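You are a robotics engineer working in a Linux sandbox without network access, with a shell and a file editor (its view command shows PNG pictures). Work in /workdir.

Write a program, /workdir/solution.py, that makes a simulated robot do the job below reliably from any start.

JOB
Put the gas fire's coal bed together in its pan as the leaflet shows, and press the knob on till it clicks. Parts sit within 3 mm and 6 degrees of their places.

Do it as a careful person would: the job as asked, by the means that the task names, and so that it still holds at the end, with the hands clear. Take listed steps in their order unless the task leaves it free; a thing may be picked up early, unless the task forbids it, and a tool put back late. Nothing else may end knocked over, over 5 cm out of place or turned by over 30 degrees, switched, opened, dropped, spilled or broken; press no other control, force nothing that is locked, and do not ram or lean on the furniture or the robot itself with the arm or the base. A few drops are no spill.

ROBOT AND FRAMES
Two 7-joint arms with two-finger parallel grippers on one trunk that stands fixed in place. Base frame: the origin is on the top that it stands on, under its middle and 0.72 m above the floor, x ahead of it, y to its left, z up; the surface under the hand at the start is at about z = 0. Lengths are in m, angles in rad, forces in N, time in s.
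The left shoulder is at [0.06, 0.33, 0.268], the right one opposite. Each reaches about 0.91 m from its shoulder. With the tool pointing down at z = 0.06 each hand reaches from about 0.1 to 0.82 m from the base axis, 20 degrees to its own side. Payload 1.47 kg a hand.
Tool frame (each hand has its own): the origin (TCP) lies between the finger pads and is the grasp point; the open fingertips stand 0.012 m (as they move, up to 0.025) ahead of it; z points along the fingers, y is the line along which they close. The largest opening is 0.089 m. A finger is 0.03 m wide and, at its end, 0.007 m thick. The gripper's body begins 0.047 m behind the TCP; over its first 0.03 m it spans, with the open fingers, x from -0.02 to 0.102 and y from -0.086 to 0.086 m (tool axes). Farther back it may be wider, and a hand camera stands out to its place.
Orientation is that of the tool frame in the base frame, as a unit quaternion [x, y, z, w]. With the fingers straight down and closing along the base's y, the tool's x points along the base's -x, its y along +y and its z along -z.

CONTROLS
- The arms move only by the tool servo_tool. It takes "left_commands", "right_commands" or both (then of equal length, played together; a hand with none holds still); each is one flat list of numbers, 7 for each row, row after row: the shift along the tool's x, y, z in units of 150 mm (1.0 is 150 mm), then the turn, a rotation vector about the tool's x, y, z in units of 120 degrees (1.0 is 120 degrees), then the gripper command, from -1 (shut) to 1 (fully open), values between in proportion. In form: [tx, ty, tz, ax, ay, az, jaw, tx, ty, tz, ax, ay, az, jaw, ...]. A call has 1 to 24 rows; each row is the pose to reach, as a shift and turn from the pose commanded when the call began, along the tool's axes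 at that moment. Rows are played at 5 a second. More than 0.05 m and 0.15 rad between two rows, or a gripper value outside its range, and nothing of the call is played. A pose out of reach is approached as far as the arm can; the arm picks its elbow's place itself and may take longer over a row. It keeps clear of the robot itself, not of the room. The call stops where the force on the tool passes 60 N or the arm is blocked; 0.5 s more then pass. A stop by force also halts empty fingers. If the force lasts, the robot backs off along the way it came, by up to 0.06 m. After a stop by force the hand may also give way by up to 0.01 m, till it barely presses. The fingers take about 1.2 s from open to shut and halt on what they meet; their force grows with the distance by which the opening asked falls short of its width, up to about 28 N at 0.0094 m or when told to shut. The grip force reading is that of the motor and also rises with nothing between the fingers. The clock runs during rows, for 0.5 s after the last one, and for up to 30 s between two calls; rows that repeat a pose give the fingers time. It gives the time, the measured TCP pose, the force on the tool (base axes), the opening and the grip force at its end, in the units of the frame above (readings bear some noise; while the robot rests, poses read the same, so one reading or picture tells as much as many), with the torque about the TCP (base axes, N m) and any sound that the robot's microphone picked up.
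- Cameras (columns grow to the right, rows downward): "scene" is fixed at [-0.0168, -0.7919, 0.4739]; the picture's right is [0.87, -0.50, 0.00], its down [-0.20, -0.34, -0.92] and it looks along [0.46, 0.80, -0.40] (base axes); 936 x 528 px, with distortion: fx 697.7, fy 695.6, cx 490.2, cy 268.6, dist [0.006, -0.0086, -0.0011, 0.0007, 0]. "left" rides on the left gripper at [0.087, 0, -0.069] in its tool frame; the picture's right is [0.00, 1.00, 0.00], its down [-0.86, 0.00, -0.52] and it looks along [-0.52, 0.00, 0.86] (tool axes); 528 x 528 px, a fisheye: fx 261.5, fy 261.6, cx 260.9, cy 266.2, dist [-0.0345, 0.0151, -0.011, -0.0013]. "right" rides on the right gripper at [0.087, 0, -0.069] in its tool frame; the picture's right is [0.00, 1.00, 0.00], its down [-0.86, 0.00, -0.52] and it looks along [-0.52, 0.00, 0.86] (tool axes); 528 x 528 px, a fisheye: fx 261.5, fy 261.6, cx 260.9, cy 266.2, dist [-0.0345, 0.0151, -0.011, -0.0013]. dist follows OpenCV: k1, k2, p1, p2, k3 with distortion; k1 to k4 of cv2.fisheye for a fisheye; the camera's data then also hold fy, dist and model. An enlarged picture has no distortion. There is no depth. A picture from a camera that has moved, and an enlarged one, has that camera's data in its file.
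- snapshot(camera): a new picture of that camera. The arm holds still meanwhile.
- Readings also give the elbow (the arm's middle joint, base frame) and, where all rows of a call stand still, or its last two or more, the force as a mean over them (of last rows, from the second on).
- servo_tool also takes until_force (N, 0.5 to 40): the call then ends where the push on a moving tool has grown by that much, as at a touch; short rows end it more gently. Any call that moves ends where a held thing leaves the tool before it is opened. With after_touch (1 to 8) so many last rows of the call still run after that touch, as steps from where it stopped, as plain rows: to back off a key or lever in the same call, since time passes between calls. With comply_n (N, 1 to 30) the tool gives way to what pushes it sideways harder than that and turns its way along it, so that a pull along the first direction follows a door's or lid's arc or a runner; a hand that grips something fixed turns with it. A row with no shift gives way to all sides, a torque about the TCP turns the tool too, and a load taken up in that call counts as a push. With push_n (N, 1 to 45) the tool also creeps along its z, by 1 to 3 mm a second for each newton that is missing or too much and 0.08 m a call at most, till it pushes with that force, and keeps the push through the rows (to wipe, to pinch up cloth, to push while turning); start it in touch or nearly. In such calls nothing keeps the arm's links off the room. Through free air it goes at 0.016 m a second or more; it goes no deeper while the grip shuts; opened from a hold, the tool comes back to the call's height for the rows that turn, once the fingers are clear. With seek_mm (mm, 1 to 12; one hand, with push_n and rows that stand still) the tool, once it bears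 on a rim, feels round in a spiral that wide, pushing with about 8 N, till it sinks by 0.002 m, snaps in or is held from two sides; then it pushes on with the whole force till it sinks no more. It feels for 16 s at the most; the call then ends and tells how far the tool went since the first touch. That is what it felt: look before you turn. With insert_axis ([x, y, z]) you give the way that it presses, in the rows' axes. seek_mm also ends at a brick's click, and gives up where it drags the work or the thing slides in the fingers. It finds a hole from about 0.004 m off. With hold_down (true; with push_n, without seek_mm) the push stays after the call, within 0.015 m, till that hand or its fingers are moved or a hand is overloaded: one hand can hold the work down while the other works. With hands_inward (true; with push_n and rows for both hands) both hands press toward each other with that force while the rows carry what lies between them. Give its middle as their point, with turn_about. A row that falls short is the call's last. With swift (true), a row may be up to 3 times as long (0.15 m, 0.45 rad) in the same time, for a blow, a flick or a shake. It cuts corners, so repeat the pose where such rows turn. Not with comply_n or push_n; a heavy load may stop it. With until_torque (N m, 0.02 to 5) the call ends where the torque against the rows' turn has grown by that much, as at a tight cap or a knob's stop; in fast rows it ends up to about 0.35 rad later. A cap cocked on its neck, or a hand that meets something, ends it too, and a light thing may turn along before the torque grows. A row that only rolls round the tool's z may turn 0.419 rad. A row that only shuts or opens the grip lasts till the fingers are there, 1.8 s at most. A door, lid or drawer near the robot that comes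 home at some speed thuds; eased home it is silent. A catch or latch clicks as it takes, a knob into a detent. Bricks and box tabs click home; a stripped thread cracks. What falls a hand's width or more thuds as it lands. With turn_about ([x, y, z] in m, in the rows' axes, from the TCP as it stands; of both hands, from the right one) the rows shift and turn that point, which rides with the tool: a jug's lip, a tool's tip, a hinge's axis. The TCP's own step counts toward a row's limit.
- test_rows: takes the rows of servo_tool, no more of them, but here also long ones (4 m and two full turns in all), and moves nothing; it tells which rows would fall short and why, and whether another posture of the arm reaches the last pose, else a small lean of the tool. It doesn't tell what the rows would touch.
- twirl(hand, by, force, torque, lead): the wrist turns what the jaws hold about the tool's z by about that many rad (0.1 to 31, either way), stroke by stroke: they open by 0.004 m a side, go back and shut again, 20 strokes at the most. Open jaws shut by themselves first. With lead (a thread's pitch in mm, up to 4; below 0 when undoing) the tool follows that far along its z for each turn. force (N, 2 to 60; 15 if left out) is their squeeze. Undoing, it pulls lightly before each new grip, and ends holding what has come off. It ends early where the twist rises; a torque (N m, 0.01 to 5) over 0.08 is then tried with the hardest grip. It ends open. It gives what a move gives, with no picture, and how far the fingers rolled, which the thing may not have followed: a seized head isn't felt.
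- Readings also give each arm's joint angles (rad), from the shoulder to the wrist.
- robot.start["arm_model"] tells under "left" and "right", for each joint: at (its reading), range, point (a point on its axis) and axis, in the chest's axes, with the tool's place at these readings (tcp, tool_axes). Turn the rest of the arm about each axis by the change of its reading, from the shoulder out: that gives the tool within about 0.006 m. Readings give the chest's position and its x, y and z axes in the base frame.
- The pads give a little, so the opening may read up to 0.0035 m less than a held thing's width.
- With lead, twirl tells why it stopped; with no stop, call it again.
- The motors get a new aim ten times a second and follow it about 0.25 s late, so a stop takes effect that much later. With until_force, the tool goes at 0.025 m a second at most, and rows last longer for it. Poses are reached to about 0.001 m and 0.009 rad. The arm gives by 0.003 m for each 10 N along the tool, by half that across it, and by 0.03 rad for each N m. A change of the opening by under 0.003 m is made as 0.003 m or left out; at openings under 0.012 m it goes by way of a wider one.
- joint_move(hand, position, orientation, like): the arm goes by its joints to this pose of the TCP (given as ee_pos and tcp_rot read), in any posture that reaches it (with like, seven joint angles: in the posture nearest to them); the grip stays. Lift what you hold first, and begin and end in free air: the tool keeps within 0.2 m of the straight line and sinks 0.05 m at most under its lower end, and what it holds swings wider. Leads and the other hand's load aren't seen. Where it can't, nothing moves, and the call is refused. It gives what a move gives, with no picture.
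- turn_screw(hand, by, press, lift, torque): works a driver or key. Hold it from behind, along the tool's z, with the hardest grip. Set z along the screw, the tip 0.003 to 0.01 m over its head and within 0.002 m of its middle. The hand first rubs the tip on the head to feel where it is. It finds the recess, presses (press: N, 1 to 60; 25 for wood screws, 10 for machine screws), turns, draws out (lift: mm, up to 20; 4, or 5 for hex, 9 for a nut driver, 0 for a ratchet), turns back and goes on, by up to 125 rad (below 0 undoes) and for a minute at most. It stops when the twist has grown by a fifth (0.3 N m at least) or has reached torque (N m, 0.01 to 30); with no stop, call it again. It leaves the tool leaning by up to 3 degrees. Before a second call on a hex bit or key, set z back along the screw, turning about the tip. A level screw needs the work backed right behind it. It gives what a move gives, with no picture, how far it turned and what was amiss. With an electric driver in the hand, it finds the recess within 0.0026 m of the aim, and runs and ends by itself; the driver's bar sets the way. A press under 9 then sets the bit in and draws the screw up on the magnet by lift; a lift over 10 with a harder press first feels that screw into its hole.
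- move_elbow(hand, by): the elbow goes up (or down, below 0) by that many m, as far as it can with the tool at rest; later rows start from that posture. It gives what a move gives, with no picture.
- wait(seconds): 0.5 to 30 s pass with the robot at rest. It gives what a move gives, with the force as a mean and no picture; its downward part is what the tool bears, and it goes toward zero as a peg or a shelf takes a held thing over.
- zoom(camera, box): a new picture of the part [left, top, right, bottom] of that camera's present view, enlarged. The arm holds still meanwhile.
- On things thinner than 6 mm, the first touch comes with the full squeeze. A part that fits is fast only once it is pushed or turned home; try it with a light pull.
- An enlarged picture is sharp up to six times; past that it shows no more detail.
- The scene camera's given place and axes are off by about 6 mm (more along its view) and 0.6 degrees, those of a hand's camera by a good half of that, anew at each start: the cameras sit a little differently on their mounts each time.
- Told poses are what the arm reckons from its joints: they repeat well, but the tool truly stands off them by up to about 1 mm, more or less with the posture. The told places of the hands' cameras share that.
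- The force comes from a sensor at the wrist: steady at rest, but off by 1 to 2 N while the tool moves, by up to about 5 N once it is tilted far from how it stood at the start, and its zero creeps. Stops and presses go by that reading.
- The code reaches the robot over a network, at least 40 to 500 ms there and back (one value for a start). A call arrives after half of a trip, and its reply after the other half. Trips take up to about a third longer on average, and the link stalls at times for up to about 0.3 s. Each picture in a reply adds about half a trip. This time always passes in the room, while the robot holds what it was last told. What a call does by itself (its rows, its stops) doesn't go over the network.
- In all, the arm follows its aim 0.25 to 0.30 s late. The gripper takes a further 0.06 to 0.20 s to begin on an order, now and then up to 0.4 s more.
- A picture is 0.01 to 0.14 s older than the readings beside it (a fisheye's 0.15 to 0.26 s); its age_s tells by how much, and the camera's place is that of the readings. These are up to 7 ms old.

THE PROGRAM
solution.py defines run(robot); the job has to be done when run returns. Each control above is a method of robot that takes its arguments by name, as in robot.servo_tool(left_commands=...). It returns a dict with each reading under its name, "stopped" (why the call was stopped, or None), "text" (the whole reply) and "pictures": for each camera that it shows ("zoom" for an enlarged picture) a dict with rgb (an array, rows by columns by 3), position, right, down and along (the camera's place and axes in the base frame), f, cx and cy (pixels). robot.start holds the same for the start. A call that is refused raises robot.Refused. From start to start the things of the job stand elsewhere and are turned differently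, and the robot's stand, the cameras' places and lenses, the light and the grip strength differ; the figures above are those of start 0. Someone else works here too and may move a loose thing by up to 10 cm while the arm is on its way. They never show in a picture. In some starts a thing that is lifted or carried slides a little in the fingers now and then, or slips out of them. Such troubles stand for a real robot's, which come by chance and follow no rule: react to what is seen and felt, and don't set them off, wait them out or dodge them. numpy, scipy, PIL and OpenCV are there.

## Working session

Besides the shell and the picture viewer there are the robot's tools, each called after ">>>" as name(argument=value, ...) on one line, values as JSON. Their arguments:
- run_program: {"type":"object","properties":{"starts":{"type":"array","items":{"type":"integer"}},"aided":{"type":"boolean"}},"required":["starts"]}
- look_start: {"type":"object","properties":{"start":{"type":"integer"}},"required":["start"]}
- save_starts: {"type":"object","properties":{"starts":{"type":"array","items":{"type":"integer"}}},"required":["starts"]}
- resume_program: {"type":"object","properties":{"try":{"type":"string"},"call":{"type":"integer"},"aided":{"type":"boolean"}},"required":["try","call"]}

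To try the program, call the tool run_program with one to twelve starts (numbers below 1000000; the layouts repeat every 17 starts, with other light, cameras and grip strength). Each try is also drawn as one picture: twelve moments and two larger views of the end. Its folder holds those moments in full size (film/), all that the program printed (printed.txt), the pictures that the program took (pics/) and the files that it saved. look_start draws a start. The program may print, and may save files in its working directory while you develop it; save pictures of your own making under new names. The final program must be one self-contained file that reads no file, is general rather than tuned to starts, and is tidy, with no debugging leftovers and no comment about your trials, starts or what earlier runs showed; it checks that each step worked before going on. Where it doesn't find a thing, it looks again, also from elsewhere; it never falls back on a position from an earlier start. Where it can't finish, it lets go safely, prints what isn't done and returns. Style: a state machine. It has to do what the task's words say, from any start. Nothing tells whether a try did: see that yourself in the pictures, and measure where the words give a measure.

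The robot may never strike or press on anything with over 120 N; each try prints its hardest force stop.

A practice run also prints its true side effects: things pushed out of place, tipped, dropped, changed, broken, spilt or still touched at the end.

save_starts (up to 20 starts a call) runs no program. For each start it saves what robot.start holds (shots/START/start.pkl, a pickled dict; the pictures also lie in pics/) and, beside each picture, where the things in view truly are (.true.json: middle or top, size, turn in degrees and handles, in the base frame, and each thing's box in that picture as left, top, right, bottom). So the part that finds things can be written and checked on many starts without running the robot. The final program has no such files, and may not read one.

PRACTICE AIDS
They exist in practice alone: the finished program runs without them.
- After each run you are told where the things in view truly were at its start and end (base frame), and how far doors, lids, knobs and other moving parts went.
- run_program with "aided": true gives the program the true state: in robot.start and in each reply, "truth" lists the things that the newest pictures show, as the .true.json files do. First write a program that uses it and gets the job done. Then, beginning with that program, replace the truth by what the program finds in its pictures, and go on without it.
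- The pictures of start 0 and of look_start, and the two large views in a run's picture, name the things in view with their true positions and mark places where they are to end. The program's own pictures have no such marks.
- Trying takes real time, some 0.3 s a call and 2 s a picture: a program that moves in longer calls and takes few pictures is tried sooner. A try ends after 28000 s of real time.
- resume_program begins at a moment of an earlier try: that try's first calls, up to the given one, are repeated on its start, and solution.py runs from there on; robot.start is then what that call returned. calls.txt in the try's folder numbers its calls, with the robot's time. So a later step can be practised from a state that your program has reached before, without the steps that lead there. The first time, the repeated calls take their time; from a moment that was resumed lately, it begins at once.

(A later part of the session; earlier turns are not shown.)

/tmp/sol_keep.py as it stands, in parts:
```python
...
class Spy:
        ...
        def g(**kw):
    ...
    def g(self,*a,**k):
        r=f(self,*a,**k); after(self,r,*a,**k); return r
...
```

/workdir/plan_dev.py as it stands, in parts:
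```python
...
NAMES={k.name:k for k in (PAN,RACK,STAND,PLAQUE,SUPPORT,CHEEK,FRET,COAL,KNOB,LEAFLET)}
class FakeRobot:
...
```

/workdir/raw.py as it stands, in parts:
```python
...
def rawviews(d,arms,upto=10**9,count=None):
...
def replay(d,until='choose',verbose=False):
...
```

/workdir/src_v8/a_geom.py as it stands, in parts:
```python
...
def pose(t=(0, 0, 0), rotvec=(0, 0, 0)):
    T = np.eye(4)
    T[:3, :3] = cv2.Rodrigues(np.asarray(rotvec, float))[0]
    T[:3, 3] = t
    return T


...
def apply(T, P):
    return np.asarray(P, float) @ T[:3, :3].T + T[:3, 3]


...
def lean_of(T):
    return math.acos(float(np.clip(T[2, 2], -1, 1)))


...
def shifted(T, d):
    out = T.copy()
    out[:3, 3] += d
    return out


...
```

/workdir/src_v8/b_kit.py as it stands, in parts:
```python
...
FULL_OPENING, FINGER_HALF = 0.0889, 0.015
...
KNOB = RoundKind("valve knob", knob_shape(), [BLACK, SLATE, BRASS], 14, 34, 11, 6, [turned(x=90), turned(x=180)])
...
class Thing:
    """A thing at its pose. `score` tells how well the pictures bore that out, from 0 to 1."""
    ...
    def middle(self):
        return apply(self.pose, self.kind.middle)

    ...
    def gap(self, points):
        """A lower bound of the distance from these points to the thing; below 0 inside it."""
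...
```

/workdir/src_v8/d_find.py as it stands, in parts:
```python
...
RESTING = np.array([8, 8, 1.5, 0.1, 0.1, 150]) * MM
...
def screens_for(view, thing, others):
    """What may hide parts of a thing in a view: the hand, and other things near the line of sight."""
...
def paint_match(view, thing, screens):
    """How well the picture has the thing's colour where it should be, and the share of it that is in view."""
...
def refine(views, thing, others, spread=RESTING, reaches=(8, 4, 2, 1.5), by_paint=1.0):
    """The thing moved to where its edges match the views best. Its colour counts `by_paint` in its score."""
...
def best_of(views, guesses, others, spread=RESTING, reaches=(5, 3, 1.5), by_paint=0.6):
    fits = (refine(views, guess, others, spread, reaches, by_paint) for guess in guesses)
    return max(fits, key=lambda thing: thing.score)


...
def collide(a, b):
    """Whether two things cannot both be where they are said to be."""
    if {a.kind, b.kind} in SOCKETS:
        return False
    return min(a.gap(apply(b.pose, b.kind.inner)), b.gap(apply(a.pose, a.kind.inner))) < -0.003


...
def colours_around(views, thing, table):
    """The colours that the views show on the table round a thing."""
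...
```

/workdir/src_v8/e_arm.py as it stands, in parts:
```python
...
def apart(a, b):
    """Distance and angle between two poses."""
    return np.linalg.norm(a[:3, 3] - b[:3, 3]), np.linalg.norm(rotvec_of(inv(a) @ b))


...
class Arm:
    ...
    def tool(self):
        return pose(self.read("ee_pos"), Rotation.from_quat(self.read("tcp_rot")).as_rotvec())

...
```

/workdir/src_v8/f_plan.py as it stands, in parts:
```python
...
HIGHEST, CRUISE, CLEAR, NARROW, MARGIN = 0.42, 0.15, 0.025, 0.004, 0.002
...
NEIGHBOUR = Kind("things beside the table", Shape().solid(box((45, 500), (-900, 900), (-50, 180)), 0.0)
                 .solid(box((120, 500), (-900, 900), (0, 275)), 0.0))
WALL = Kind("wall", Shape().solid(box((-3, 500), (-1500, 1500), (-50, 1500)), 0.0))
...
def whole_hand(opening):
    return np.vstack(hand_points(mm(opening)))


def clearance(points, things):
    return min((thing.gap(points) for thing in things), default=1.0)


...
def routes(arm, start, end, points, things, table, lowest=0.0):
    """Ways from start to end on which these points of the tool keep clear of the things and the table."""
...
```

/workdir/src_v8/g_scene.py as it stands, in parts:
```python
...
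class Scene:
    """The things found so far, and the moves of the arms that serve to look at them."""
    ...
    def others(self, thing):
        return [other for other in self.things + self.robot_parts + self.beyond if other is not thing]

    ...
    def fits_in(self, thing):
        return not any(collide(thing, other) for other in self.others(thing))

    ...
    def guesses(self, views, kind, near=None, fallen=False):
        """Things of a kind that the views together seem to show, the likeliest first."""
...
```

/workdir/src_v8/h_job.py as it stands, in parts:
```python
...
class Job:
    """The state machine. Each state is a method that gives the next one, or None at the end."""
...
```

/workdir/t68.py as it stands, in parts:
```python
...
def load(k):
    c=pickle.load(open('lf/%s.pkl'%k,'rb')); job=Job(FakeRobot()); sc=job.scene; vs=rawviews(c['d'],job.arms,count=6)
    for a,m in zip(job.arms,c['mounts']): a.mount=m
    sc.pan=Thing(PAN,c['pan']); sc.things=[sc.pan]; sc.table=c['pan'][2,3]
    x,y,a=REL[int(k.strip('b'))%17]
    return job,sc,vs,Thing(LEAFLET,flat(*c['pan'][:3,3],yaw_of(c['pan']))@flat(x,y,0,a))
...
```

```bash
cd /workdir && cat src/d_find.py
```

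```text
# ---------------------------------------------------------------- finding things

GRAIN, MAP_HALF = 0.002, 1.2
EDGE_SAMPLES = 110
BLANK, CLEAR_EDGE = 0.3, 0.62
PLAIN, SURE, GOOD, FAIR, FAINT = 0.8, 0.68, 0.52, 0.42, 0.25

# How far a thing may be from where it is thought to be: shifts and turns along and about x, y and z.
RESTING = np.array([8, 8, 1.5, 0.1, 0.1, 150]) * MM
LOOSE = np.array([8, 8, 8, 120, 120, 150]) * MM
IN_HAND = np.array([3, 1, 9, 15, 110, 15]) * MM
IN_SEAT = np.array([1.5, 1.5, 1.0, 4, 4, 20]) * MM
PAN_DRIFT = np.array([2, 2, 1.5, 2, 2, 8]) * MM


def likeness(colours, paints):
    """How well colours match one of these paints, from 0 to 1."""
    off = np.min([(((colours - mean) / spread) ** 2).sum(axis=-1) for mean, spread in paints], axis=0)
    return 1 / (1 + (off / 6) ** 2)


def screens_for(view, thing, others):
    """What may hide parts of a thing in a view: the hand, and other things near the line of sight."""
    eye, back = view.camera[:3, 3], inv(view.camera)
    screens = [(hand_screen(mm(view.opening)), back @ view.tool)]
    sight = unit(thing.middle - eye)
    for other in others:
        if np.linalg.norm(np.cross(other.middle - eye, sight)) < other.kind.radius + thing.kind.radius:
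            screens.append((other.kind.shape, back @ other.pose))
    return screens


def paint_match(view, thing, screens):
    """How well the picture has the thing's colour where it should be, and the share of it that is in view."""
    points = apply(inv(view.camera) @ thing.pose, thing.kind.inner)
    uv = view.project(points)
    seen = view.shows(uv) & (points[:, 2] > 0.01)
    for shape, relative in screens:
        seen &= ~shape.hides(inv(relative)[:3, 3], apply(inv(relative), points))
    if not seen.any():
        return 0.0, 0.0
    return float(likeness(view.sample(uv[None, seen])[0], thing.kind.paints).mean()), float(seen.mean())


def refine(views, thing, others, spread=RESTING, reaches=(8, 4, 2, 1.5), by_paint=1.0):
    """The thing moved to where its edges match the views best. Its colour counts `by_paint` in its score."""
    def moved(x):
        return nudged(thing.pose, x, thing.middle)

    if not views:
        return Thing(thing.kind, thing.pose)
    sightings = [Sighting(view, thing.kind.shape, lambda x, back=inv(view.camera): back @ moved(x),
                          screens_for(view, thing, others)) for view in views]
    fit = Fit(sightings, spread, reaches)
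    found = Thing(thing.kind, moved(fit.x))
    paint, share = np.array([paint_match(s.view, found, s.screens) for s in sightings]).T
    painted = min(1.0, 1.4 * (paint @ share) / (share.sum() + 1e-9)) * min(1.0, 3 * share.sum())
    found.score = fit.score * (1 - by_paint * (1 - painted))
    return found


def best_of(views, guesses, others, spread=RESTING, reaches=(5, 3, 1.5), by_paint=0.6):
    fits = (refine(views, guess, others, spread, reaches, by_paint) for guess in guesses)
    return max(fits, key=lambda thing: thing.score)


def judged_singly(views, thing, others):
    """A large thing with the mean score of the better half of the views, each of which may shift it a little."""
    scores = sorted(refine([view], thing, others, PAN_DRIFT, (4, 2, 1.5)).score for view in views)
    return Thing(thing.kind, thing.pose, float(np.mean(scores[len(scores) // 2:])))


def best_leaflet(views, starts, others):
    """The best match from these starts. The lines printed on it and the pan's edges make many near misses."""
    def best(leaflets):
        return max((judged_singly(views, leaflet, others) for leaflet in leaflets), key=lambda leaflet: leaflet.score)

    def drawn_in(leaflets):
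        return [refine(views, leaflet, others, RESTING * (2, 2, 1, 1, 1, 1), (12, 6, 3, 1.5)) for leaflet in leaflets]

    found = best(starts + drawn_in(starts))
    for radius in (40, 20, 10):
        found = best([found] + drawn_in(Thing(LEAFLET, shifted(found.pose, step)) for step in ring(radius, 0, n=6)))
    return found


def borne_out(views, thing, others, weigh):
    """How much more of some of a thing's edges the views bear out than they would on a blank face."""
    total = 0.0
    for view in views:
        sighting = Sighting(view, thing.kind.shape, lambda x, v=view: inv(v.camera) @ thing.pose,
                            screens_for(view, thing, others))
        sighting.measure(None, 2 * MM)
        if len(sighting.edges):
            total += (sighting.match(None, 1.2 * MM)[1] - BLANK) @ weigh(sighting.edges)
    return total


def holes_seen(views, support, others):
    return borne_out(views, support, others, lambda edges: edges[:, 12])


def lengthwise(views, thing, others, spread):
    """A part's long edges match just as well where it is not. Gives it at the place along them that matches best."""
    def ends_seen(part):
        return borne_out(views, part, others, lambda edges: edges[:, 13] * (np.abs(edges[:, 3:6] @ along) < 0.9))

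    if not thing.kind.turns:
        return thing
    along = np.eye(3)[thing.kind.half_size.argmax()]
    rivals = [refine(views, Thing(thing.kind, thing.pose @ pose(step * along)), others, spread, (7, 3, 1.5), 0.6)
              for step in np.arange(-0.1, 0.105, 0.01)]
    better = [rival for rival in rivals if rival.score > 1.1 * thing.score and ends_seen(rival) > ends_seen(thing)]
    return max(better, key=lambda rival: rival.score, default=thing)


def rolled_right(views, thing, others):
    """The support is square across, so only its holes tell which of its faces is which."""
    if thing.kind is not SUPPORT:
        return thing
    rolls = [Thing(SUPPORT, thing.pose @ nudged(pose(), np.r_[0, 0, 0, turn, 0, 0], SUPPORT.middle), thing.score)
             for turn in np.radians(range(0, 360, 90))]
    return max(rolls, key=lambda roll: holes_seen(views, roll, others) + roll.pose[2, 2])


def spun(thing, count=18):
    """A thing in several turns about the upright through its middle."""
    turns = np.outer(np.arange(count) * 2 * math.pi / count, (0, 0, 0, 0, 0, 1))
    return [Thing(thing.kind, nudged(thing.pose, turn, thing.middle)) for turn in turns]


def tumbled(views, thing, others):
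    """The likeliest of all the ways in which a round part may have rolled over."""
    for turns in Rotation.random(2000, np.random.default_rng(0)).as_rotvec().reshape(5, -1, 3):
        starts = [Thing(thing.kind, nudged(thing.pose, np.r_[0, 0, 0, turn], thing.middle)) for turn in turns]
        rough = [refine(views, start, others, LOOSE * (1, 1, 1, 2, 2, 2), (3,)) for start in starts]
        rough.sort(key=lambda found: -found.score)
        thing = best_of(views, [thing] + rough[:24], others, LOOSE, (4, 3, 3, 2, 1.5))
        if thing.score > SURE:
            break
    return thing


def settled(thing, table):
    """The thing put level into its holder or onto the table, or just onto the table, where it nearly lies so."""
    kind, axes = thing.kind, np.vstack([thing.pose[:3, :3].T, -thing.pose[:3, :3].T])
    upward, choices = axes[axes[:, 2].argmax()], [(thing.pose, table)]
    if upward[2] > math.cos(0.075):
        level = nudged(thing.pose, np.r_[0, 0, 0, np.cross(upward, UP)], thing.middle)
        floors = (HOLDER_FLOOR, 0.0) if kind in HOLDERS and lean_of(level) < 0.01 else (0.0,)
        choices = [(level, table + floor) for floor in floors] + choices
    for where, floor in choices:
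        if abs(kind.lowest(where) - floor) < 0.005:
            return Thing(kind, kind.resting(where, floor), thing.score)
    return thing


def sighted_in_hand(view, kind, gripped, slide):
    """How far a held part has slid and tipped between the pads since it was gripped, and the score for that."""
    back = inv(view.camera) @ view.tool
    screens = [(hand_screen(mm(view.opening)), back)]
    by_wedge = kind is CHEEK and view.opening > 0.03
    spread = IN_HAND * ((3, 5, 1, 15, 1, 15) if by_wedge else 1 if kind.turns else (0.7, 1, 1, 3, 1, 8))
    sighting = Sighting(view, kind.shape, lambda x: back @ nudged(gripped, x, np.zeros(3)), screens)
    down = unit(-view.tool[2, :3] * (1, 0, 1))
    fits = [Fit([sighting], spread, (5, 3, 1.5, 1.5), slide)]
    if by_wedge:
        fits += [Fit([sighting], spread, (8, 5, 3, 1.5), (0, 0.018 * roll, 0, roll, 0, twist))
                 for roll, twist in itertools.product(np.linspace(-0.3, 0.3, 5), repeat=2)]
    for pitches in ((0.0, -0.06, 0.06), np.arange(-0.6, 0.61, 0.08)):
        fits += [Fit([sighting], spread, (5, 3, 1.5, 1.5), np.r_[fall * down + pitch * pivot * UP, 0, pitch, 0])
                 for fall in (0, 0.005, 0.01, 0.016, 0.024) for pitch in pitches
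                 for pivot in ((0.0, 0.06) if 0 < abs(pitch) < 0.1 and kind.radius > 0.1 else (0.0,))]
        fit = max(fits, key=lambda f: f.score - 0.02 * np.linalg.norm(f.x / spread) + 15 * min(0.0, f.x[:3] @ down))
        if fit.score > 0.72:
            break
    part = Thing(kind, view.tool @ nudged(gripped, fit.x, np.zeros(3)))
    return fit.x, fit.score * min(1.0, 0.4 + 1.6 * paint_match(view, part, screens)[0])


def mount_by_fingers(views):
    """Where a camera sits on its hand, from the open fingers in its views."""
    sightings = [Sighting(view, open_fingers(), lambda x, v=view: inv(v.told @ pose(x)) @ v.tool) for view in views]
    fits = [Fit(sightings, (0.003, 0.003, 0.007), (5, 3, 1.5, 1), (0, 0, d * MM)) for d in (-14, -7, 0, 7, 14)]
    return pose(max(fits, key=lambda fit: fit.score).x)


def calibrate(views, pan, others):
    """How a camera is turned on its hand and where the pan is, from views of the pan and of the open fingers."""
    def back(x, view):
        return inv(view.camera @ pose(x[6:9], x[9:12]))

    sightings = []
    for view in views:
        sightings += [Sighting(view, PAN.shape, lambda x, v=view: back(x, v) @ nudged(pan.pose, x, pan.middle),
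                               screens_for(view, pan, others)),
                      Sighting(view, open_fingers(), lambda x, v=view: back(x, v) @ v.tool)]
    spread = np.array([5, 5, 5, 0.3, 0.3, 20, 1, 1, 1, 5, 5, 5]) * MM
    fit = max((Fit(sightings, spread, (first, 4, 3, 2, 1.5, 1.5)) for first in (12, 6)), key=lambda fit: fit.score)
    return pose(fit.x[6:9], fit.x[9:12]), Thing(PAN, nudged(pan.pose, fit.x, pan.middle), fit.score)


class Overhead:
    """A view redrawn on a level plane, with the direction of the edge at each place."""

    def __init__(self, view, height):
        self.view, self.eye = view, view.camera[:3, 3]
        self.height = min(height, self.eye[2] - 0.1)
        self.half = int(min(2.8 * (self.eye[2] - self.height), 0.56) / GRAIN)
        steps = np.arange(-self.half, self.half + 1) * GRAIN
        x, y = np.meshgrid(self.eye[0] + steps, self.eye[1] + steps)
        ground = np.stack([x, y, np.full_like(x, self.height)], axis=-1)
        uv = view.project(apply(inv(view.camera), ground))
        self.colour = view.sample(uv)
        coarse = apply(inv(view.tool), ground[::3, ::3])
        hidden = hand_screen(mm(view.opening)).hides(apply(inv(view.tool), self.eye), coarse.reshape(-1, 3), 2 * MM)
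        hidden = cv2.resize(hidden.reshape(coarse.shape[:2]).astype(np.uint8), x.shape) > 0
        self.seen = (view.shows(uv, 6) & ~hidden).astype(np.float32)
        gx, gy = (cv2.Sobel(self.colour, cv2.CV_32F, *d, scale=1 / 8) for d in ((1, 0), (0, 1)))
        xx, yy, xy = (gx * gx).sum(2), (gy * gy).sum(2), (gx * gy).sum(2)
        double_angle = cv2.merge([xx - yy, 2 * xy]) * (self.seen / (xx + yy + 0.035 ** 2))[..., None]
        double_angle = 1.6 * cv2.GaussianBlur(double_angle, (0, 0), 1.6)
        double_angle /= np.maximum(np.linalg.norm(double_angle, axis=2, keepdims=True), 1.0)
        self.edges = np.dstack([double_angle, self.seen])

    def sample(self, image, x, y, z):
        """The image's values for points given from the eye."""
        scale = float(self.height - self.eye[2]) / GRAIN / z
        return cv2.remap(image, x * scale + self.half, y * scale + self.half, cv2.INTER_NEAREST)

    def match(self, kind, paint, places, T):
        """How well a thing at pose T, shifted to each of the places, matches the edges and its colour."""
        e = kind.shape.edges
        pick = np.searchsorted(np.cumsum(e[:, 13]), (np.arange(EDGE_SAMPLES) + 0.5) / EDGE_SAMPLES * e[:, 13].sum())
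        point, along, face_a, face_b = (e[pick, i:i + 3] @ T[:3, :3].T for i in (0, 3, 6, 9))
        point, outline_only = point + T[:3, 3] - self.eye, e[pick, 12] > 0
        point, along, face_a, face_b, places = (a.astype(np.float32) for a in (point, along, face_a, face_b, places))
        a, b = (places @ face[:, :2].T + (point * face).sum(1) < 0 for face in (face_a, face_b))
        visible = (a != b) | (a & b & ~outline_only)
        x, y, z = places[:, :1] + point[:, 0], places[:, 1:] + point[:, 1], point[:, 2]
        u, v = along[:, 0] * z - x * along[:, 2], along[:, 1] * z - y * along[:, 2]
        found = self.sample(self.edges, x, y, z)
        agree = (found[..., 0] * (v * v - u * u) - 2 * found[..., 1] * u * v) / (u * u + v * v + 1e-9)
        weight = visible * np.where(a != b, np.float32(1.0), np.float32(0.5))
        edges = (agree * weight).sum(1) / np.maximum((found[..., 2] * weight).sum(1), 0.7 * weight.sum(1) + 1e-6)
        inner = (apply(T, kind.inner) - self.eye).astype(np.float32)
        colour = self.sample(paint, places[:, :1] + inner[:, 0], places[:, 1:] + inner[:, 1], inner[:, 2])
        return edges * np.minimum(1.0, 0.25 + colour.mean(axis=1))

    def candidates(self, kind, rest, allowed, count):
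        """The likeliest poses of a thing that lies like `rest`, at places for which `allowed` holds."""
        paint = (likeness(self.colour, kind.paints) * self.seen).astype(np.float32)
        rest = shifted(rest, -apply(rest, kind.middle) * (1, 1, 0))
        middle = apply(rest, kind.middle)
        pitch = 0.004 + 0.02 * kind.radius
        steps = np.arange(-self.half * GRAIN, self.half * GRAIN, pitch)
        x, y = np.meshgrid(self.eye[0] + steps, self.eye[1] + steps)
        near = cv2.GaussianBlur(paint, (0, 0), 0.15 * kind.radius / GRAIN)
        near = self.sample(near, *(np.float32(a) for a in (x - self.eye[0], y - self.eye[1], middle[2] - self.eye[2])))
        likely = (near > 0.2) & (np.hypot(x - self.eye[0], y - self.eye[1]) < 0.3 + 0.5 * kind.radius)
        places = np.c_[x[likely], y[likely]]
        places = places[allowed(np.c_[places, np.full(len(places), middle[2])])]
        if not len(places):
            return []
        span = math.pi if kind.turns == 2 and abs(rest[2, 0]) < 0.1 and lean_of(rest) < 0.1 else 2 * math.pi
        turns = math.ceil(span * kind.radius / pitch / 1.5)
        poses = [flat(0, 0, 0, span * i / turns) @ rest for i in range(turns)]
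        scores = np.array([self.match(kind, paint, places, T) for T in poses])
        found = []
        while len(found) < count and scores.max() > 0.2:
            turn, place = np.unravel_index(scores.argmax(), scores.shape)
            found.append(Thing(kind, shifted(poses[turn], (*places[place], 0)), float(scores.max())))
            similar = np.abs(wrap((np.arange(turns) - turn) * span / turns, span)) < (0.5 if kind.turns else 4)
            scores[np.ix_(similar, np.linalg.norm(places - places[place], axis=1) < 0.025)] = 0
        return found


def edge_map(overheads, height, screens):
    """The edges that the views show on the table's plane where these things don't hide it, summed up."""
    steps = np.arange(-MAP_HALF, MAP_HALF, GRAIN, dtype=np.float32)
    x, y = np.meshgrid(steps, steps)
    coarse, total = np.dstack([x, y, np.full_like(x, height)])[::6, ::6], 0.0
    for each in overheads:
        seen = np.ones(coarse.shape[:2], np.float32)
        for thing in screens:
            eye, points = (apply(inv(thing.pose), p) for p in (each.eye, coarse.reshape(-1, 3)))
            seen[thing.kind.shape.hides(eye, points, 0.01).reshape(seen.shape)] = 0
        edges = each.sample(each.edges, *map(np.float32, (x - each.eye[0], y - each.eye[1], height - each.eye[2])))
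        total += edges * cv2.resize(seen, x.shape)[..., None]
    return total


def table_edge(edges, height, heading, nearest, span):
    """The first long straight edge of the map toward a heading, as a frame whose x points off the table; or None.

    It is sought from the `nearest` distance on, and over a `span` from the right to the left of that heading."""
    distances, turns = np.arange(nearest, 1.0, GRAIN), np.radians(np.arange(-25, 25, 0.4))
    aside, scores = np.linspace(*span, 80), []
    for turn in turns:
        points = (distances[:, None] + aside * (1j - math.tan(turn))) * np.exp(1j * heading)
        x, y = (np.float32((a + MAP_HALF) / GRAIN) for a in (points.real, points.imag))
        found, twice = cv2.remap(edges, x, y, cv2.INTER_LINEAR).sum(axis=1), 2 * (heading + turn)
        scores.append(found[:, :2] @ (math.cos(twice), math.sin(twice)) / np.maximum(found[:, 2], len(aside)))
    best, turn = np.max(scores, axis=0), np.argmax(scores, axis=0)
    first = np.argmax(best > max(CLEAR_EDGE, 0.8 * best.max()))
    first += best[first:first + 14].argmax()
    if best[first] > CLEAR_EDGE:
        return flat(0, 0, height, heading) @ flat(distances[first], 0, 0, turns[turn[first]])
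    return None


def in_sight(view, thing):
    """Whether a view shows a thing from near enough to judge it."""
    seen = apply(inv(view.camera), thing.middle)
    return 0.02 < seen[2] and np.linalg.norm(seen) < 0.5 + thing.kind.radius and view.shows(view.project(seen), 10)


def collide(a, b):
    """Whether two things cannot both be where they are said to be."""
    if {a.kind, b.kind} in SOCKETS:
        return False
    return min(a.gap(apply(b.pose, b.kind.inner)), b.gap(apply(a.pose, a.kind.inner))) < -0.003


def turned_from(thing, where):
    """The angle by which a thing is turned from a pose, leaving out turns that make no difference."""
    step = inv(where) @ thing.pose
    if not thing.kind.turns:
        return lean_of(step)
    return math.hypot(lean_of(step), wrap(yaw_of(step), 2 * math.pi / thing.kind.turns))


def alike(a, b, distance=0.008, angle=0.15):
    return np.linalg.norm(a.middle - b.middle) < distance and turned_from(a, b.pose) < angle


def in_place(thing, seat):
    """Whether a part is down in its seat, and within the job's 3 mm and 6 degrees with a little to spare."""
    step = thing.middle - apply(seat, thing.kind.middle)
    turned_little = turned_from(thing, seat) < math.radians(4 if thing.kind.turns else 5.5)
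    return np.linalg.norm(step[:2]) < 2.8 * MM and abs(step[2]) < 0.45 * thing.kind.depth and turned_little


def colours_around(views, thing, table):
    """The colours that the views show on the table round a thing."""
    points = ring(mm(thing.kind.radius) + 25, 0, n=36) + (*thing.middle[:2], table)
    colours = []
    for view in views:
        uv = view.project(apply(inv(view.camera), points))
        eye, in_tool = (apply(inv(view.tool), p) for p in (view.camera[:3, 3], points))
        seen = view.shows(uv) & ~hand_screen(mm(view.opening)).hides(eye, in_tool)
        colours.append(view.sample(uv[None])[0][seen])
    return np.vstack(colours)
```

View /workdir/v/s81018.png

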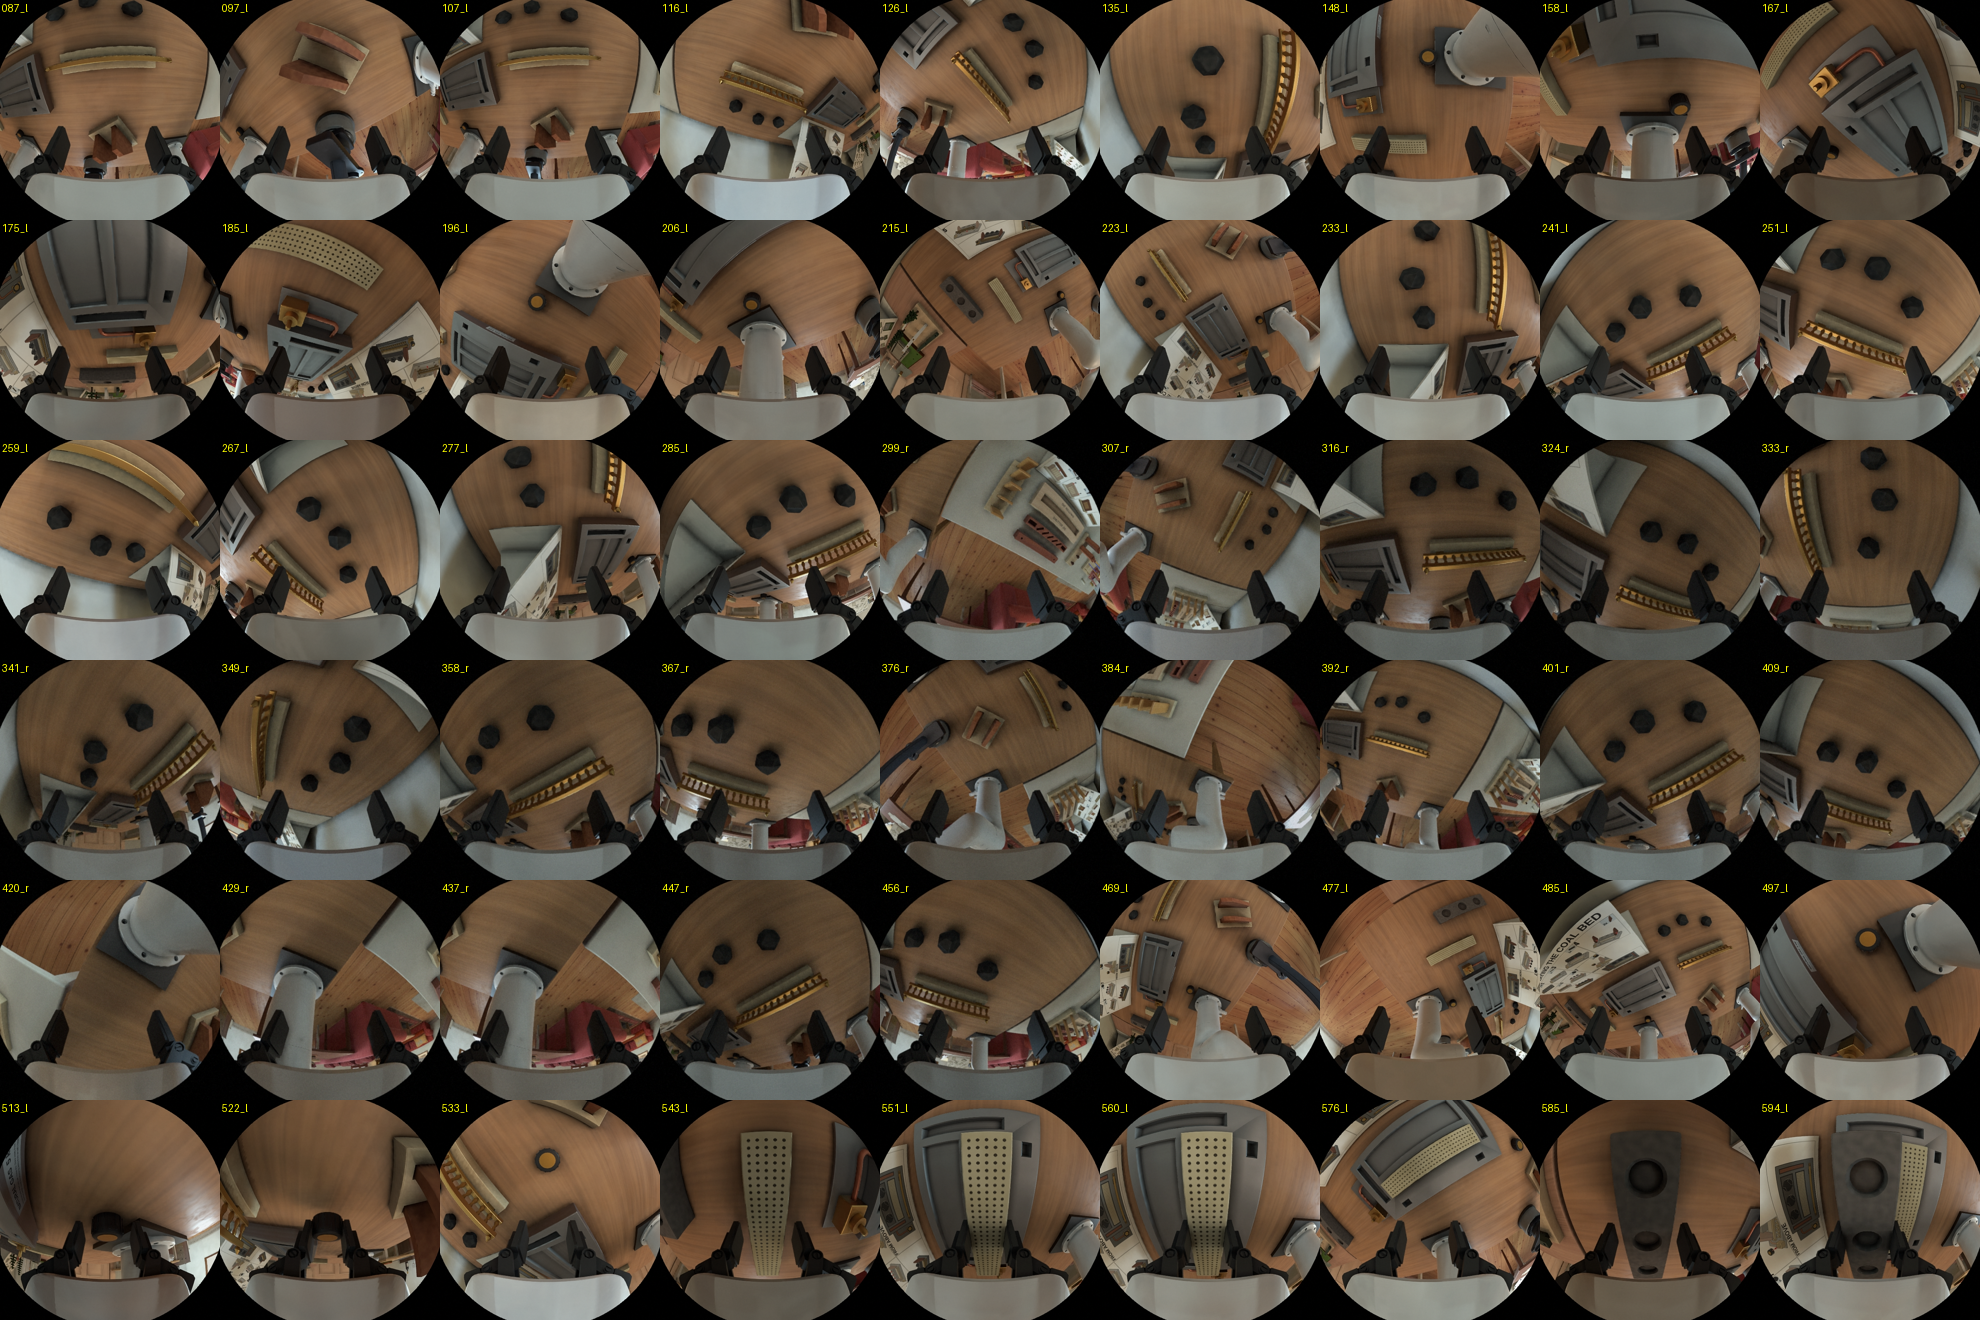

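```bash
cd /workdir && grep -n "KNOB\b" src/b_kit.py; grep -n -A22 "^def knob\|^KNOB" src/b_kit.py | head -70; sed -n 1,70p src/c_view.py
```

```text
261:KNOB = RoundKind("valve knob", knob_shape(), [BLACK, SLATE, BRASS], 14, 34, 11, 6, [turned(x=90), turned(x=180)])
268:SOCKETS += [{PAN, kind} for kind in (PLAQUE, SUPPORT, CHEEK, FRET, KNOB)]
274:    (KNOB, (-178, -45, 44)))]
138:def knob_shape():
139-    body = np.vstack([ring(16.7, 0), ring(17.1, 3), ring(17.1, 19), ring(15.4, 22)])
140-    return Shape(1.5).solid(body, 0.6, crease=3).mark(ring(11.2, 22.3), 1.5)
141-
142-
143-Grip = collections.namedtuple("Grip", "tool width cost")
144-ALL_ROUND = range(0, 360, 15)
145-
146-
147-def grips(width, points, headings, leans, lie=np.eye(4), cost=0.0):
148-    """Grips from above on a part that lies like `lie`, as poses of the tool in the part's frame.
149-
150-    The points (mm, the best first) are for the fingertips' middle; headings and leans are in degrees."""
151-    found = []
152-    for point, heading, lean in itertools.product(np.array(points), np.radians(headings), np.radians(leans)):
153-        tips = apply(lie, point * MM) + FINGER_HALF * abs(math.sin(lean)) * UP
154-        tool = inv(lie) @ backed(tool_pose(tips, heading, lean), fingertip(width * MM))
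155-        found.append(Grip(tool, width * MM, cost + 6 * abs(lean) + np.linalg.norm(point - points[0]) / 8))
156-    return found
157-
158-
159-class Kind:
160-    """A sort of thing. `turns` tells in how many turns about its upright it is the same (0: in any).
--
261:KNOB = RoundKind("valve knob", knob_shape(), [BLACK, SLATE, BRASS], 14, 34, 11, 6, [turned(x=90), turned(x=180)])
262-
263-# The holders that parts come in, with their places there; and all pairs of things of which one sits in the other.
264-HOLDER_FLOOR = 0.008
265-HOLDERS = {CHEEK: (RACK, [flat(x, 0, HOLDER_FLOOR, yaw) for x in (-0.03, 0.03) for yaw in (0, math.pi)]),
266-           FRET: (STAND, [flat(0, 0, HOLDER_FLOOR, 0)])}
267-SOCKETS = [{RACK, CHEEK}, {STAND, FRET}, {SUPPORT, COAL}]
268-SOCKETS += [{PAN, kind} for kind in (PLAQUE, SUPPORT, CHEEK, FRET, KNOB)]
269-
270-# The leaflet's steps in their order: the part, and where its foot sits in the pan's frame.
271-STEPS = [(kind, pose(np.array(foot) * MM)) for kind, foot in (
272-    (PLAQUE, (0, -17.5, 24)), (SUPPORT, (0, 42.5, 24)), (CHEEK, (-122, 16, 18)), (CHEEK, (122, 16, 18)),
273-    (FRET, (0, -66.5, 18)), (COAL, (0, 42.5, 66)), (COAL, (-64, 42.5, 66)), (COAL, (64, 42.5, 66)),
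274-    (KNOB, (-178, -45, 44)))]
275-
276-
277-class Thing:
278-    """A thing at its pose. `score` tells how well the pictures bore that out, from 0 to 1."""
279-
280-    def __init__(self, kind, where, score=0.0):
281-        self.kind, self.pose, self.score = kind, where, score
282-
283-    @property


# ---------------------------------------------------------------- pictures

CHROMA_GAIN = 2.2
LENS_RADIUS, GRIPPER_PATCH = 266, np.s_[460:500, 200:320]


class View:
    """One picture of a hand's fisheye camera. `told` is the camera's pose as the robot reports it."""

    def __init__(self, picture, arm, tool, opening):
        self.arm, self.tool, self.opening = arm, tool, opening
        self.size = np.array(picture["rgb"].shape[1::-1])
        axes = np.array([picture["right"], picture["down"], picture["along"]], float).T
        self.told = pose(picture["position"], Rotation.from_matrix(axes).as_rotvec())
        self.f, self.dist = np.array([picture["f"], picture["fy"]], float), picture["dist"]
        self.centre = np.array([picture["cx"], picture["cy"]], float)
        log = np.log(cv2.GaussianBlur(picture["rgb"].astype(np.float32), (0, 0), 0.8) + 16.0)
        r, g, b = cv2.split(log)
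        chroma = [cv2.GaussianBlur(c, (0, 0), 0.8) * CHROMA_GAIN for c in ((r - b) / 2.45, (2 * g - r - b) / 4.24)]
        self.colour = cv2.merge([(r + g + b) / 3] + chroma)
        arm.grey = np.median(self.colour[GRIPPER_PATCH].reshape(-1, 3), axis=0)
        self.colour -= arm.grey

    @property
    def camera(self):
        return self.told @ self.arm.mount

    def project(self, P):
        """Pixels of points given in the camera's frame."""
        x, y, k = P[..., 0], P[..., 1], self.dist
        r = np.hypot(x, y) + 1e-12
        angle = np.arctan2(r, P[..., 2])
        s = np.minimum(angle, 1.3) ** 2
        scale = angle * (1 + s * (k[0] + s * (k[1] + s * (k[2] + s * k[3])))) / r
        return np.stack([x * scale, y * scale], axis=-1) * self.f + self.centre

    def shows(self, uv, margin=3.0):
        in_frame = ((uv > margin) & (uv < self.size - 1 - margin)).all(axis=-1)
        return in_frame & (np.linalg.norm(uv - self.centre, axis=-1) < LENS_RADIUS - margin)

    def sample(self, uv):
        uv = uv.astype(np.float32)
        return cv2.remap(self.colour, uv[..., 0], uv[..., 1], cv2.INTER_LINEAR, borderMode=cv2.BORDER_REPLICATE)


def visible_edges(view, shape, relative, screens=()):
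    """Edge rows of a shape that the view shows, and whether each is part of the outline.

    `relative` takes the shape's frame to the camera's; screens are (shape, relative) of things in the way."""
    eye = inv(relative)[:3, 3]
    e = shape.edges
    sight = unit(eye - e[:, :3])
    a, b = (e[:, 6:9] * sight).sum(1), (e[:, 9:12] * sight).sum(1)
    outline = (a > 0) != (b > 0)
    keep = outline | ((a > 0.04) & (b > 0.04) & (e[:, 12] == 0))
    keep &= np.abs((e[:, 3:6] * sight).sum(1)) < 0.985
    seen = apply(relative, e[:, :3])
    keep &= (seen[:, 2] > 0.01) & view.shows(view.project(seen))
    index = np.flatnonzero(keep)
    index = index[~shape.hides(eye, e[index, :3] + 0.7 * MM * sight[index], -0.05 * MM)]
    for other, other_relative in screens:
        back = inv(other_relative)
        towards = apply(back @ relative, e[index, :3] + 2.5 * MM * sight[index])
        index = index[~other.hides(back[:3, 3], towards, 0.8 * MM)]
    return e[index], outline[index]


def edge_pixels(view, edges, relative):
```

```bash
cd /workdir && cat plan_dev.py | head -40; grep -n "COLUMN" src/*.py; cat > t74.py <<'EOF'
from raw import *
import sys
oc=Scene.closer
def closer(s,g):
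    t=oc(s,g)
    print('closer',g.kind.name,'guess',(g.middle*1000).round(),round(g.score,2),'->',(t.middle*1000).round(1),'lean',round(lean_of(t.pose),2),'score',round(t.score,2),'fits',s.fits_in(t),[o.kind.name for o in s.others(t) if collide(t,o)],flush=True)
    return t
Scene.closer=closer
ob=Scene.belongs
def belongs(s,v,t):
    b=ob(s,v,t)
    if t.kind is KNOB and np.linalg.norm(t.middle[:2]-(0.155,0.34))<0.03: print('   belongs',round(b,2),'raw score',round(t.score,2),(t.middle*1000).round(1),[x.n for x in v],flush=True)
    return b
Scene.belongs=belongs
def hunt(s,k,near=None):
    print('hunt',k.name); 
    pickle.dump(dict(things=[(t.kind.name,t.pose,t.score) for t in s.things],beyond=[(t.kind.name,t.pose) for t in s.beyond],mounts=[a.mount for a in s.arms],table=s.table,ground=s.ground),open('s81018.pkl','wb')); return None
Scene.hunt=hunt
job,sc,vs,todo=replay('runs/050_start81018')
for t in sc.things: print(t.kind.name,(t.middle*1000).round(),round(t.score,2))
print([ (t.kind.name,t.pose[:3,3]) for t in sc.robot_parts],sc.table,todo[0].n)
EOF
time python t74.py
```

```text
from dev import *
for f in sorted(glob.glob('/workdir/src/[e-h]_*.py')): exec(compile(open(f).read(),f,'exec'))
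START=pickle.load(open(sorted(glob.glob('shots/*/start.pkl'))[0],'rb'))
NAMES={k.name:k for k in (PAN,RACK,STAND,PLAQUE,SUPPORT,CHEEK,FRET,COAL,KNOB,LEAFLET)}
class FakeRobot:
    Refused=ValueError
    def __init__(s,st={}): s.start=dict(START); s.start.update(st)
    def test_rows(s,**k): return {"text":"ok"}
def job_of(l):
    job=Job(FakeRobot(l['st'])); sc=job.scene; cur=None
    for name,T,seated,moving in l['things']:
        t=Thing(NAMES[name],T); sc.things.append(t)
        if seated: sc.seated.append(t)
        if moving: cur=t
        if name=='burner pan': sc.pan=t
    sc.table=l['table']; sc.ground=l['ground']; sc.on_table=l.get('on_table') or sc.on_table+[t.middle[:2] for t in sc.things]
    sc.beyond=[Thing({k.name:k for k in(WALL,NEIGHBOUR)}[n],T) for n,T in l.get('beyond',[])]
    for a in job.arms:
        a.mount=l['mounts'][a.name]
        if 'gripped' in l: a.gripped,a.slide=l['gripped'][a.name]
    return job,sc,cur
def layout(i):
    job=Job(FakeRobot()); sc=job.scene
    for t in pickle.load(open('layouts.pkl','rb'))[i]:
        if t['name'] in KINDS: sc.things.append(Thing(KINDS[t['name']],from_truth(t)))
    sc.pan=sc.of_kind(PAN)[0]; sc.table=sc.pan.pose[2,3]; sc.on_table+=[t.middle[:2] for t in sc.things]
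    for a in job.arms: a.aim=a.parked
    return job,sc
def lean_deg(T): return round(math.degrees(lean_of(T@TOOL_DOWN)))
def with_beyond(sc,name):
    B={**pickle.load(open('beyond0.pkl','rb')),**pickle.load(open('beyond1.pkl','rb'))}
    sc.beyond=[Thing({k.name:k for k in(WALL,NEIGHBOUR)}[n],T) for n,T in B[name]]
src/f_plan.py:8:COLUMN = Kind("column", Shape().solid(np.vstack([ring(64, -20, n=12), ring(64, 12, n=12)]), 0.0)
src/g_scene.py:23:        self.robot_parts = [Thing(COLUMN, pose((*arm.shoulder[:2], 0))) for arm in arms] + [Thing(MAST, pose())]
closer fret stand guess [411. -59.   0.] 0.62 -> [411.2 -59.4   0.7] lean 0.0 score 0.72 fits True []
closer cheek rack guess [166. -76.   0.] 0.43 -> [166.2 -76.9   0.7] lean 0.0 score 0.65 fits True []
closer brass fret guess [412. -59.  37.] 0.58 -> [411.2 -59.6  34.3] lean 0.0 score 0.68 fits True []
   belongs 1.0 raw score 0.67 [155.1 340.3   1.2] [15, 20, 50, 56, 61, 71, 77, 82]
closer valve knob guess [155. 340.   1.] 0.67 -> [155.1 340.3   1.2] lean 0.0 score 0.67 fits True []
burner pan [347. 286.  18.] 0.82
leaflet [576. 357. 124.] 0.89
burner plaque [259. 529.   3.] 0.74
coal support [359. 668.  15.] 0.83
fret stand [411. -59.   1.] 0.72
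cheek rack [166. -77.   1.] 0.65
side cheek [ 183. -102.   48.] 0.71
side cheek [149. -52.  48.] 0.71
brass fret [411. -60.  34.] 0.68
moulded coal [544.  63.  11.] 0.88
moulded coal [ 537. -114.   11.] 0.72
moulded coal [564. -15.  11.] 0.69
valve knob [155. 340.   1.] 0.67
[('column', array([0.06, 0.33, 0.  ])), ('column', array([ 0.06, -0.33,  0.  ])), ('mast', array([0., 0., 0.]))] -0.010198201878320937 131
real	1m31.674s
user	2m20.969s
sys	0m0.934s
```

```bash
cd /workdir && sed -n 1,22p src/f_plan.py; grep -n "BLACK\b\|SLATE\b\|BRASS\b" src/b_kit.py | head; cat > t74.py <<'EOF'
from raw import *
job,sc,vs,todo=replay('runs/050_start81018')
pickle.dump(dict(things=[(t.kind.name,t.pose,t.score) for t in sc.things],beyond=[(t.kind.name,t.pose) for t in sc.beyond],mounts=[a.mount for a in sc.arms],table=sc.table,ground=sc.ground),open('s81018.pkl','wb'))
EOF
python t74.py; cat > t75.py <<'EOF'
from raw import *
S=pickle.load(open('s81018.pkl','rb'))
job=Job(FakeRobot()); sc=job.scene
sc.things=[Thing(NAMES[n],T,s) for n,T,s in S['things']]; sc.pan=sc.things[0]; sc.table=S['table']; sc.ground=S['ground']
sc.beyond=[Thing({k.name:k for k in(WALL,NEIGHBOUR)}[n],T) for n,T in S['beyond']]
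for a,m in zip(job.arms,S['mounts']): a.mount=m
V={v.n:v for v in rawviews('runs/050_start81018',job.arms,upto=540)}
knob=sc.things.pop()
if __name__=='__main__':
  for A,B in (((141,148),(154,158,162)),((192,196),(202,206,210)),((491,497),())):
    q=[[V[n] for n in A],[V[n] for n in B]]
    Scene.look_round=lambda s,*a,**k:q.pop(0)
    t=sc.closer(knob)
    print(A,(t.middle*1000).round(1),'lean',round(lean_of(t.pose),2),'score',round(t.score,2),'fits',sc.fits_in(t),'belongs',sc.belongs([V[n] for n in A+B],t),'gap to pan',sc.pan.gap(t.middle[None]))
    for n in A+B:
        v=V[n]; c=colours_around([v],knob,sc.table)
        print('   ',n,'edges',round(refine([v],knob,sc.others(None),RESTING,(3,1.5),0).score,2),'paint',np.round(paint_match(v,knob,screens_for(v,knob,sc.others(None))),2),'belongs',round(sc.belongs([v],knob),2),np.median(c,axis=0) if len(c) else None)
  print(sc.ground)
EOF
python t75.py
```

```text
# ---------------------------------------------------------------- keeping clear

HIGHEST, CRUISE, CLEAR, NARROW, MARGIN = 0.42, 0.15, 0.025, 0.004, 0.002
LOOK_BACK = 0.07

COLUMN = Kind("column", Shape().solid(np.vstack([ring(64, -20, n=12), ring(64, 12, n=12)]), 0.0)
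              .solid(np.vstack([ring(46, z, n=12) for z in (0, 330)]), 0.0))
MAST = Kind("mast", Shape().solid(np.vstack([ring(50, z, n=12) for z in (0, 100)]), 0.0)
            .solid(np.vstack([ring(25, z, n=12) for z in (0, 700)]), 0.0))

# The room to leave beyond the table's edges; and for each edge its heading, its least distance and its span.
NEIGHBOUR = Kind("things beside the table", Shape().solid(box((45, 500), (-900, 900), (-50, 180)), 0.0)
                 .solid(box((120, 500), (-900, 900), (0, 275)), 0.0))
WALL = Kind("wall", Shape().solid(box((-3, 500), (-1500, 1500), (-50, 1500)), 0.0))
BOUNDS = ((NEIGHBOUR, math.pi / 2, 0.34, (-0.7, -0.1)), (NEIGHBOUR, -math.pi / 2, 0.34, (0.1, 0.7)),
          (WALL, 0.0, 0.6, (-0.7, 0.7)))


@functools.lru_cache(maxsize=None)
def hand_kind(opening_mm):
239:SLATE = ((-0.72, 0.03, 0.00), (0.30, 0.11, 0.04))
240:BLACK = ((-1.25, 0.02, 0.00), (0.25, 0.11, 0.05))
244:BRASS = ((-0.35, 0.88, 0.26), (0.50, 0.33, 0.13))
249:STAND = Kind("fret stand", Shape().solid(block(110, 25, 22)), 2, [CARD, BRASS])
252:SUPPORT = Kind("coal support", support_shape(), 2, [SLATE], 10,
257:FRET = Kind("brass fret", fret_shape(), 2, [BRASS], 16, fret_grips(),
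260:COAL = RoundKind("moulded coal", coal_shape(), [BLACK], 8, 46, 24, 12)
261:KNOB = RoundKind("valve knob", knob_shape(), [BLACK, SLATE, BRASS], 14, 34, 11, 6, [turned(x=90), turned(x=180)])
(141, 148) [154.8 340.    0.8] lean 0.0 score 0.49 fits True belongs 1.0 gap to pan 0.10148029056354439
    141 edges 0.85 paint [0.94 1.  ] belongs 1.0 [-0.583  0.456  0.01 ]
    148 edges 0.8 paint [0.91 1.  ] belongs 1.0 [-0.644  0.371 -0.011]
    154 edges 0.75 paint [0.76 1.  ] belongs 1.0 [-0.6    0.425 -0.008]
    158 edges 0.18 paint [0.59 1.  ] belongs 1.0 [-0.705  0.213 -0.018]
    162 edges 0.25 paint [0.51 1.  ] belongs 1.0 [-0.487  0.211 -0.012]
(192, 196) [149.8 338.7 -15.4] lean 1.46 score 0.25 fits True belongs 1.0 gap to pan 0.10660597291518063
    192 edges 0.15 paint [0.4 1. ] belongs 1.0 [-0.677  0.209 -0.009]
    196 edges 0.16 paint [0.4 1. ] belongs 1.0 [-0.691  0.198 -0.008]
    202 edges 0.2 paint [0.49 1.  ] belongs 1.0 [-0.494  0.383  0.013]
    206 edges 0.19 paint [0.45 1.  ] belongs 1.0 [-0.68   0.454 -0.001]
    210 edges 0.16 paint [0.46 1.  ] belongs 1.0 [-0.676  0.454 -0.   ]
(491, 497) [149.8 342.  -11.2] lean 1.36 score 0.22 fits True belongs 1.0 gap to pan 0.10627723311389757
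    491 edges 0.17 paint [0.46 1.  ] belongs 1.0 [-0.329  0.358  0.006]
    497 edges 0.21 paint [0.4 1. ] belongs 1.0 [-0.699  0.344 -0.01 ]
(array([-0.429,  0.356, -0.018], dtype=float32), (0.45, 0.15, 0.05))
```

```bash
cd /workdir && cat > t76.py <<'EOF'
from t75 import *
for ns in ((141,148,154),(158,162),(192,196,202,206),(215,219,223),(469,473,477),(491,497)):
    vs=[V[n] for n in ns]
    st=[Thing(KNOB,shifted(knob.pose,(x,y,0))) for x in np.arange(-.02,.05,.012) for y in np.arange(-.09,.05,.012)]
    t=best_of(vs,st,sc.others(None),RESTING,(8,4,2,1.5))
    print(ns,(t.middle*1000).round(1),round(t.score,2),'fits',sc.fits_in(t),'belongs',round(sc.belongs(vs,t),2),flush=True)
a,b=V[154].tool,V[158].tool
for n in (148,154,158,162): print(n,'tcp',V[n].tool[:3,3],'hand to knob',round(clearance(apply(V[n].tool,whole_hand(FULL_OPENING)),[knob]),3))
arm=job.arms[0]; arm.aim=a
way=next(routes(arm,a,b,whole_hand(FULL_OPENING),sc.others(None),sc.table,CRUISE if apart(a,b)[0]>0.12 else 0))
print('on the way',min(clearance(apply(T,whole_hand(FULL_OPENING)),[knob]) for T in way))
for ns in ((215,219,223),(469,473,477,481,485)):
    print(ns,[((g.middle*1000).round(),round(g.score,2)) for g in sc.guesses([V[n] for n in ns],KNOB,None,True)])
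EOF
python t76.py
```

```text
(141, 148, 154) [154.9 340.    1.2] 0.71 fits True belongs 1.0
(158, 162) [169.9 288.    1.6] 0.85 fits True belongs 1.0
(192, 196, 202, 206) [169.9 287.2   1.9] 0.91 fits True belongs 1.0
(215, 219, 223) [169.6 287.3   0.4] 0.65 fits True belongs 1.0
(469, 473, 477) [170.  287.8  -0.4] 0.75 fits True belongs 1.0
(491, 497) [170.  287.2  -0.1] 0.79 fits True belongs 1.0
148 tcp [0.155 0.452 0.123] hand to knob 0.096
154 tcp [0.206 0.311 0.14 ] hand to knob 0.112
158 tcp [0.195 0.341 0.082] hand to knob 0.054
162 tcp [0.206 0.369 0.139] hand to knob 0.111
on the way 0.05396144038585399
(215, 219, 223) [(array([535., -12.,  52.]), np.float64(0.84)), (array([538., -12.,  46.]), np.float64(0.72)), (array([516.,  57.,  55.]), np.float64(0.72)), (array([169., 288.,   0.]), np.float64(0.68)), (array([169., 287.,   1.]), np.float64(0.67)), (array([296., 436.,  46.]), np.float64(0.44)), (array([525., -11.,  67.]), np.float64(0.42)), (array([506.,  55.,  71.]), np.float64(0.4)), (array([300., 441.,  65.]), np.float64(0.36)), (array([507.,  55.,  66.]), np.float64(0.36)), (array([526., -11.,  63.]), np.float64(0.35))]
(469, 473, 477, 481, 485) [(array([170., 288.,  -0.]), np.float64(0.78)), (array([540., -88.,  55.]), np.float64(0.72)), (array([170., 288.,  -1.]), np.float64(0.67)), (array([547.,  73.,  81.]), np.float64(0.44)), (array([542., -75.,  77.]), np.float64(0.38)), (array([541., -79.,  69.]), np.float64(0.37))]
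```

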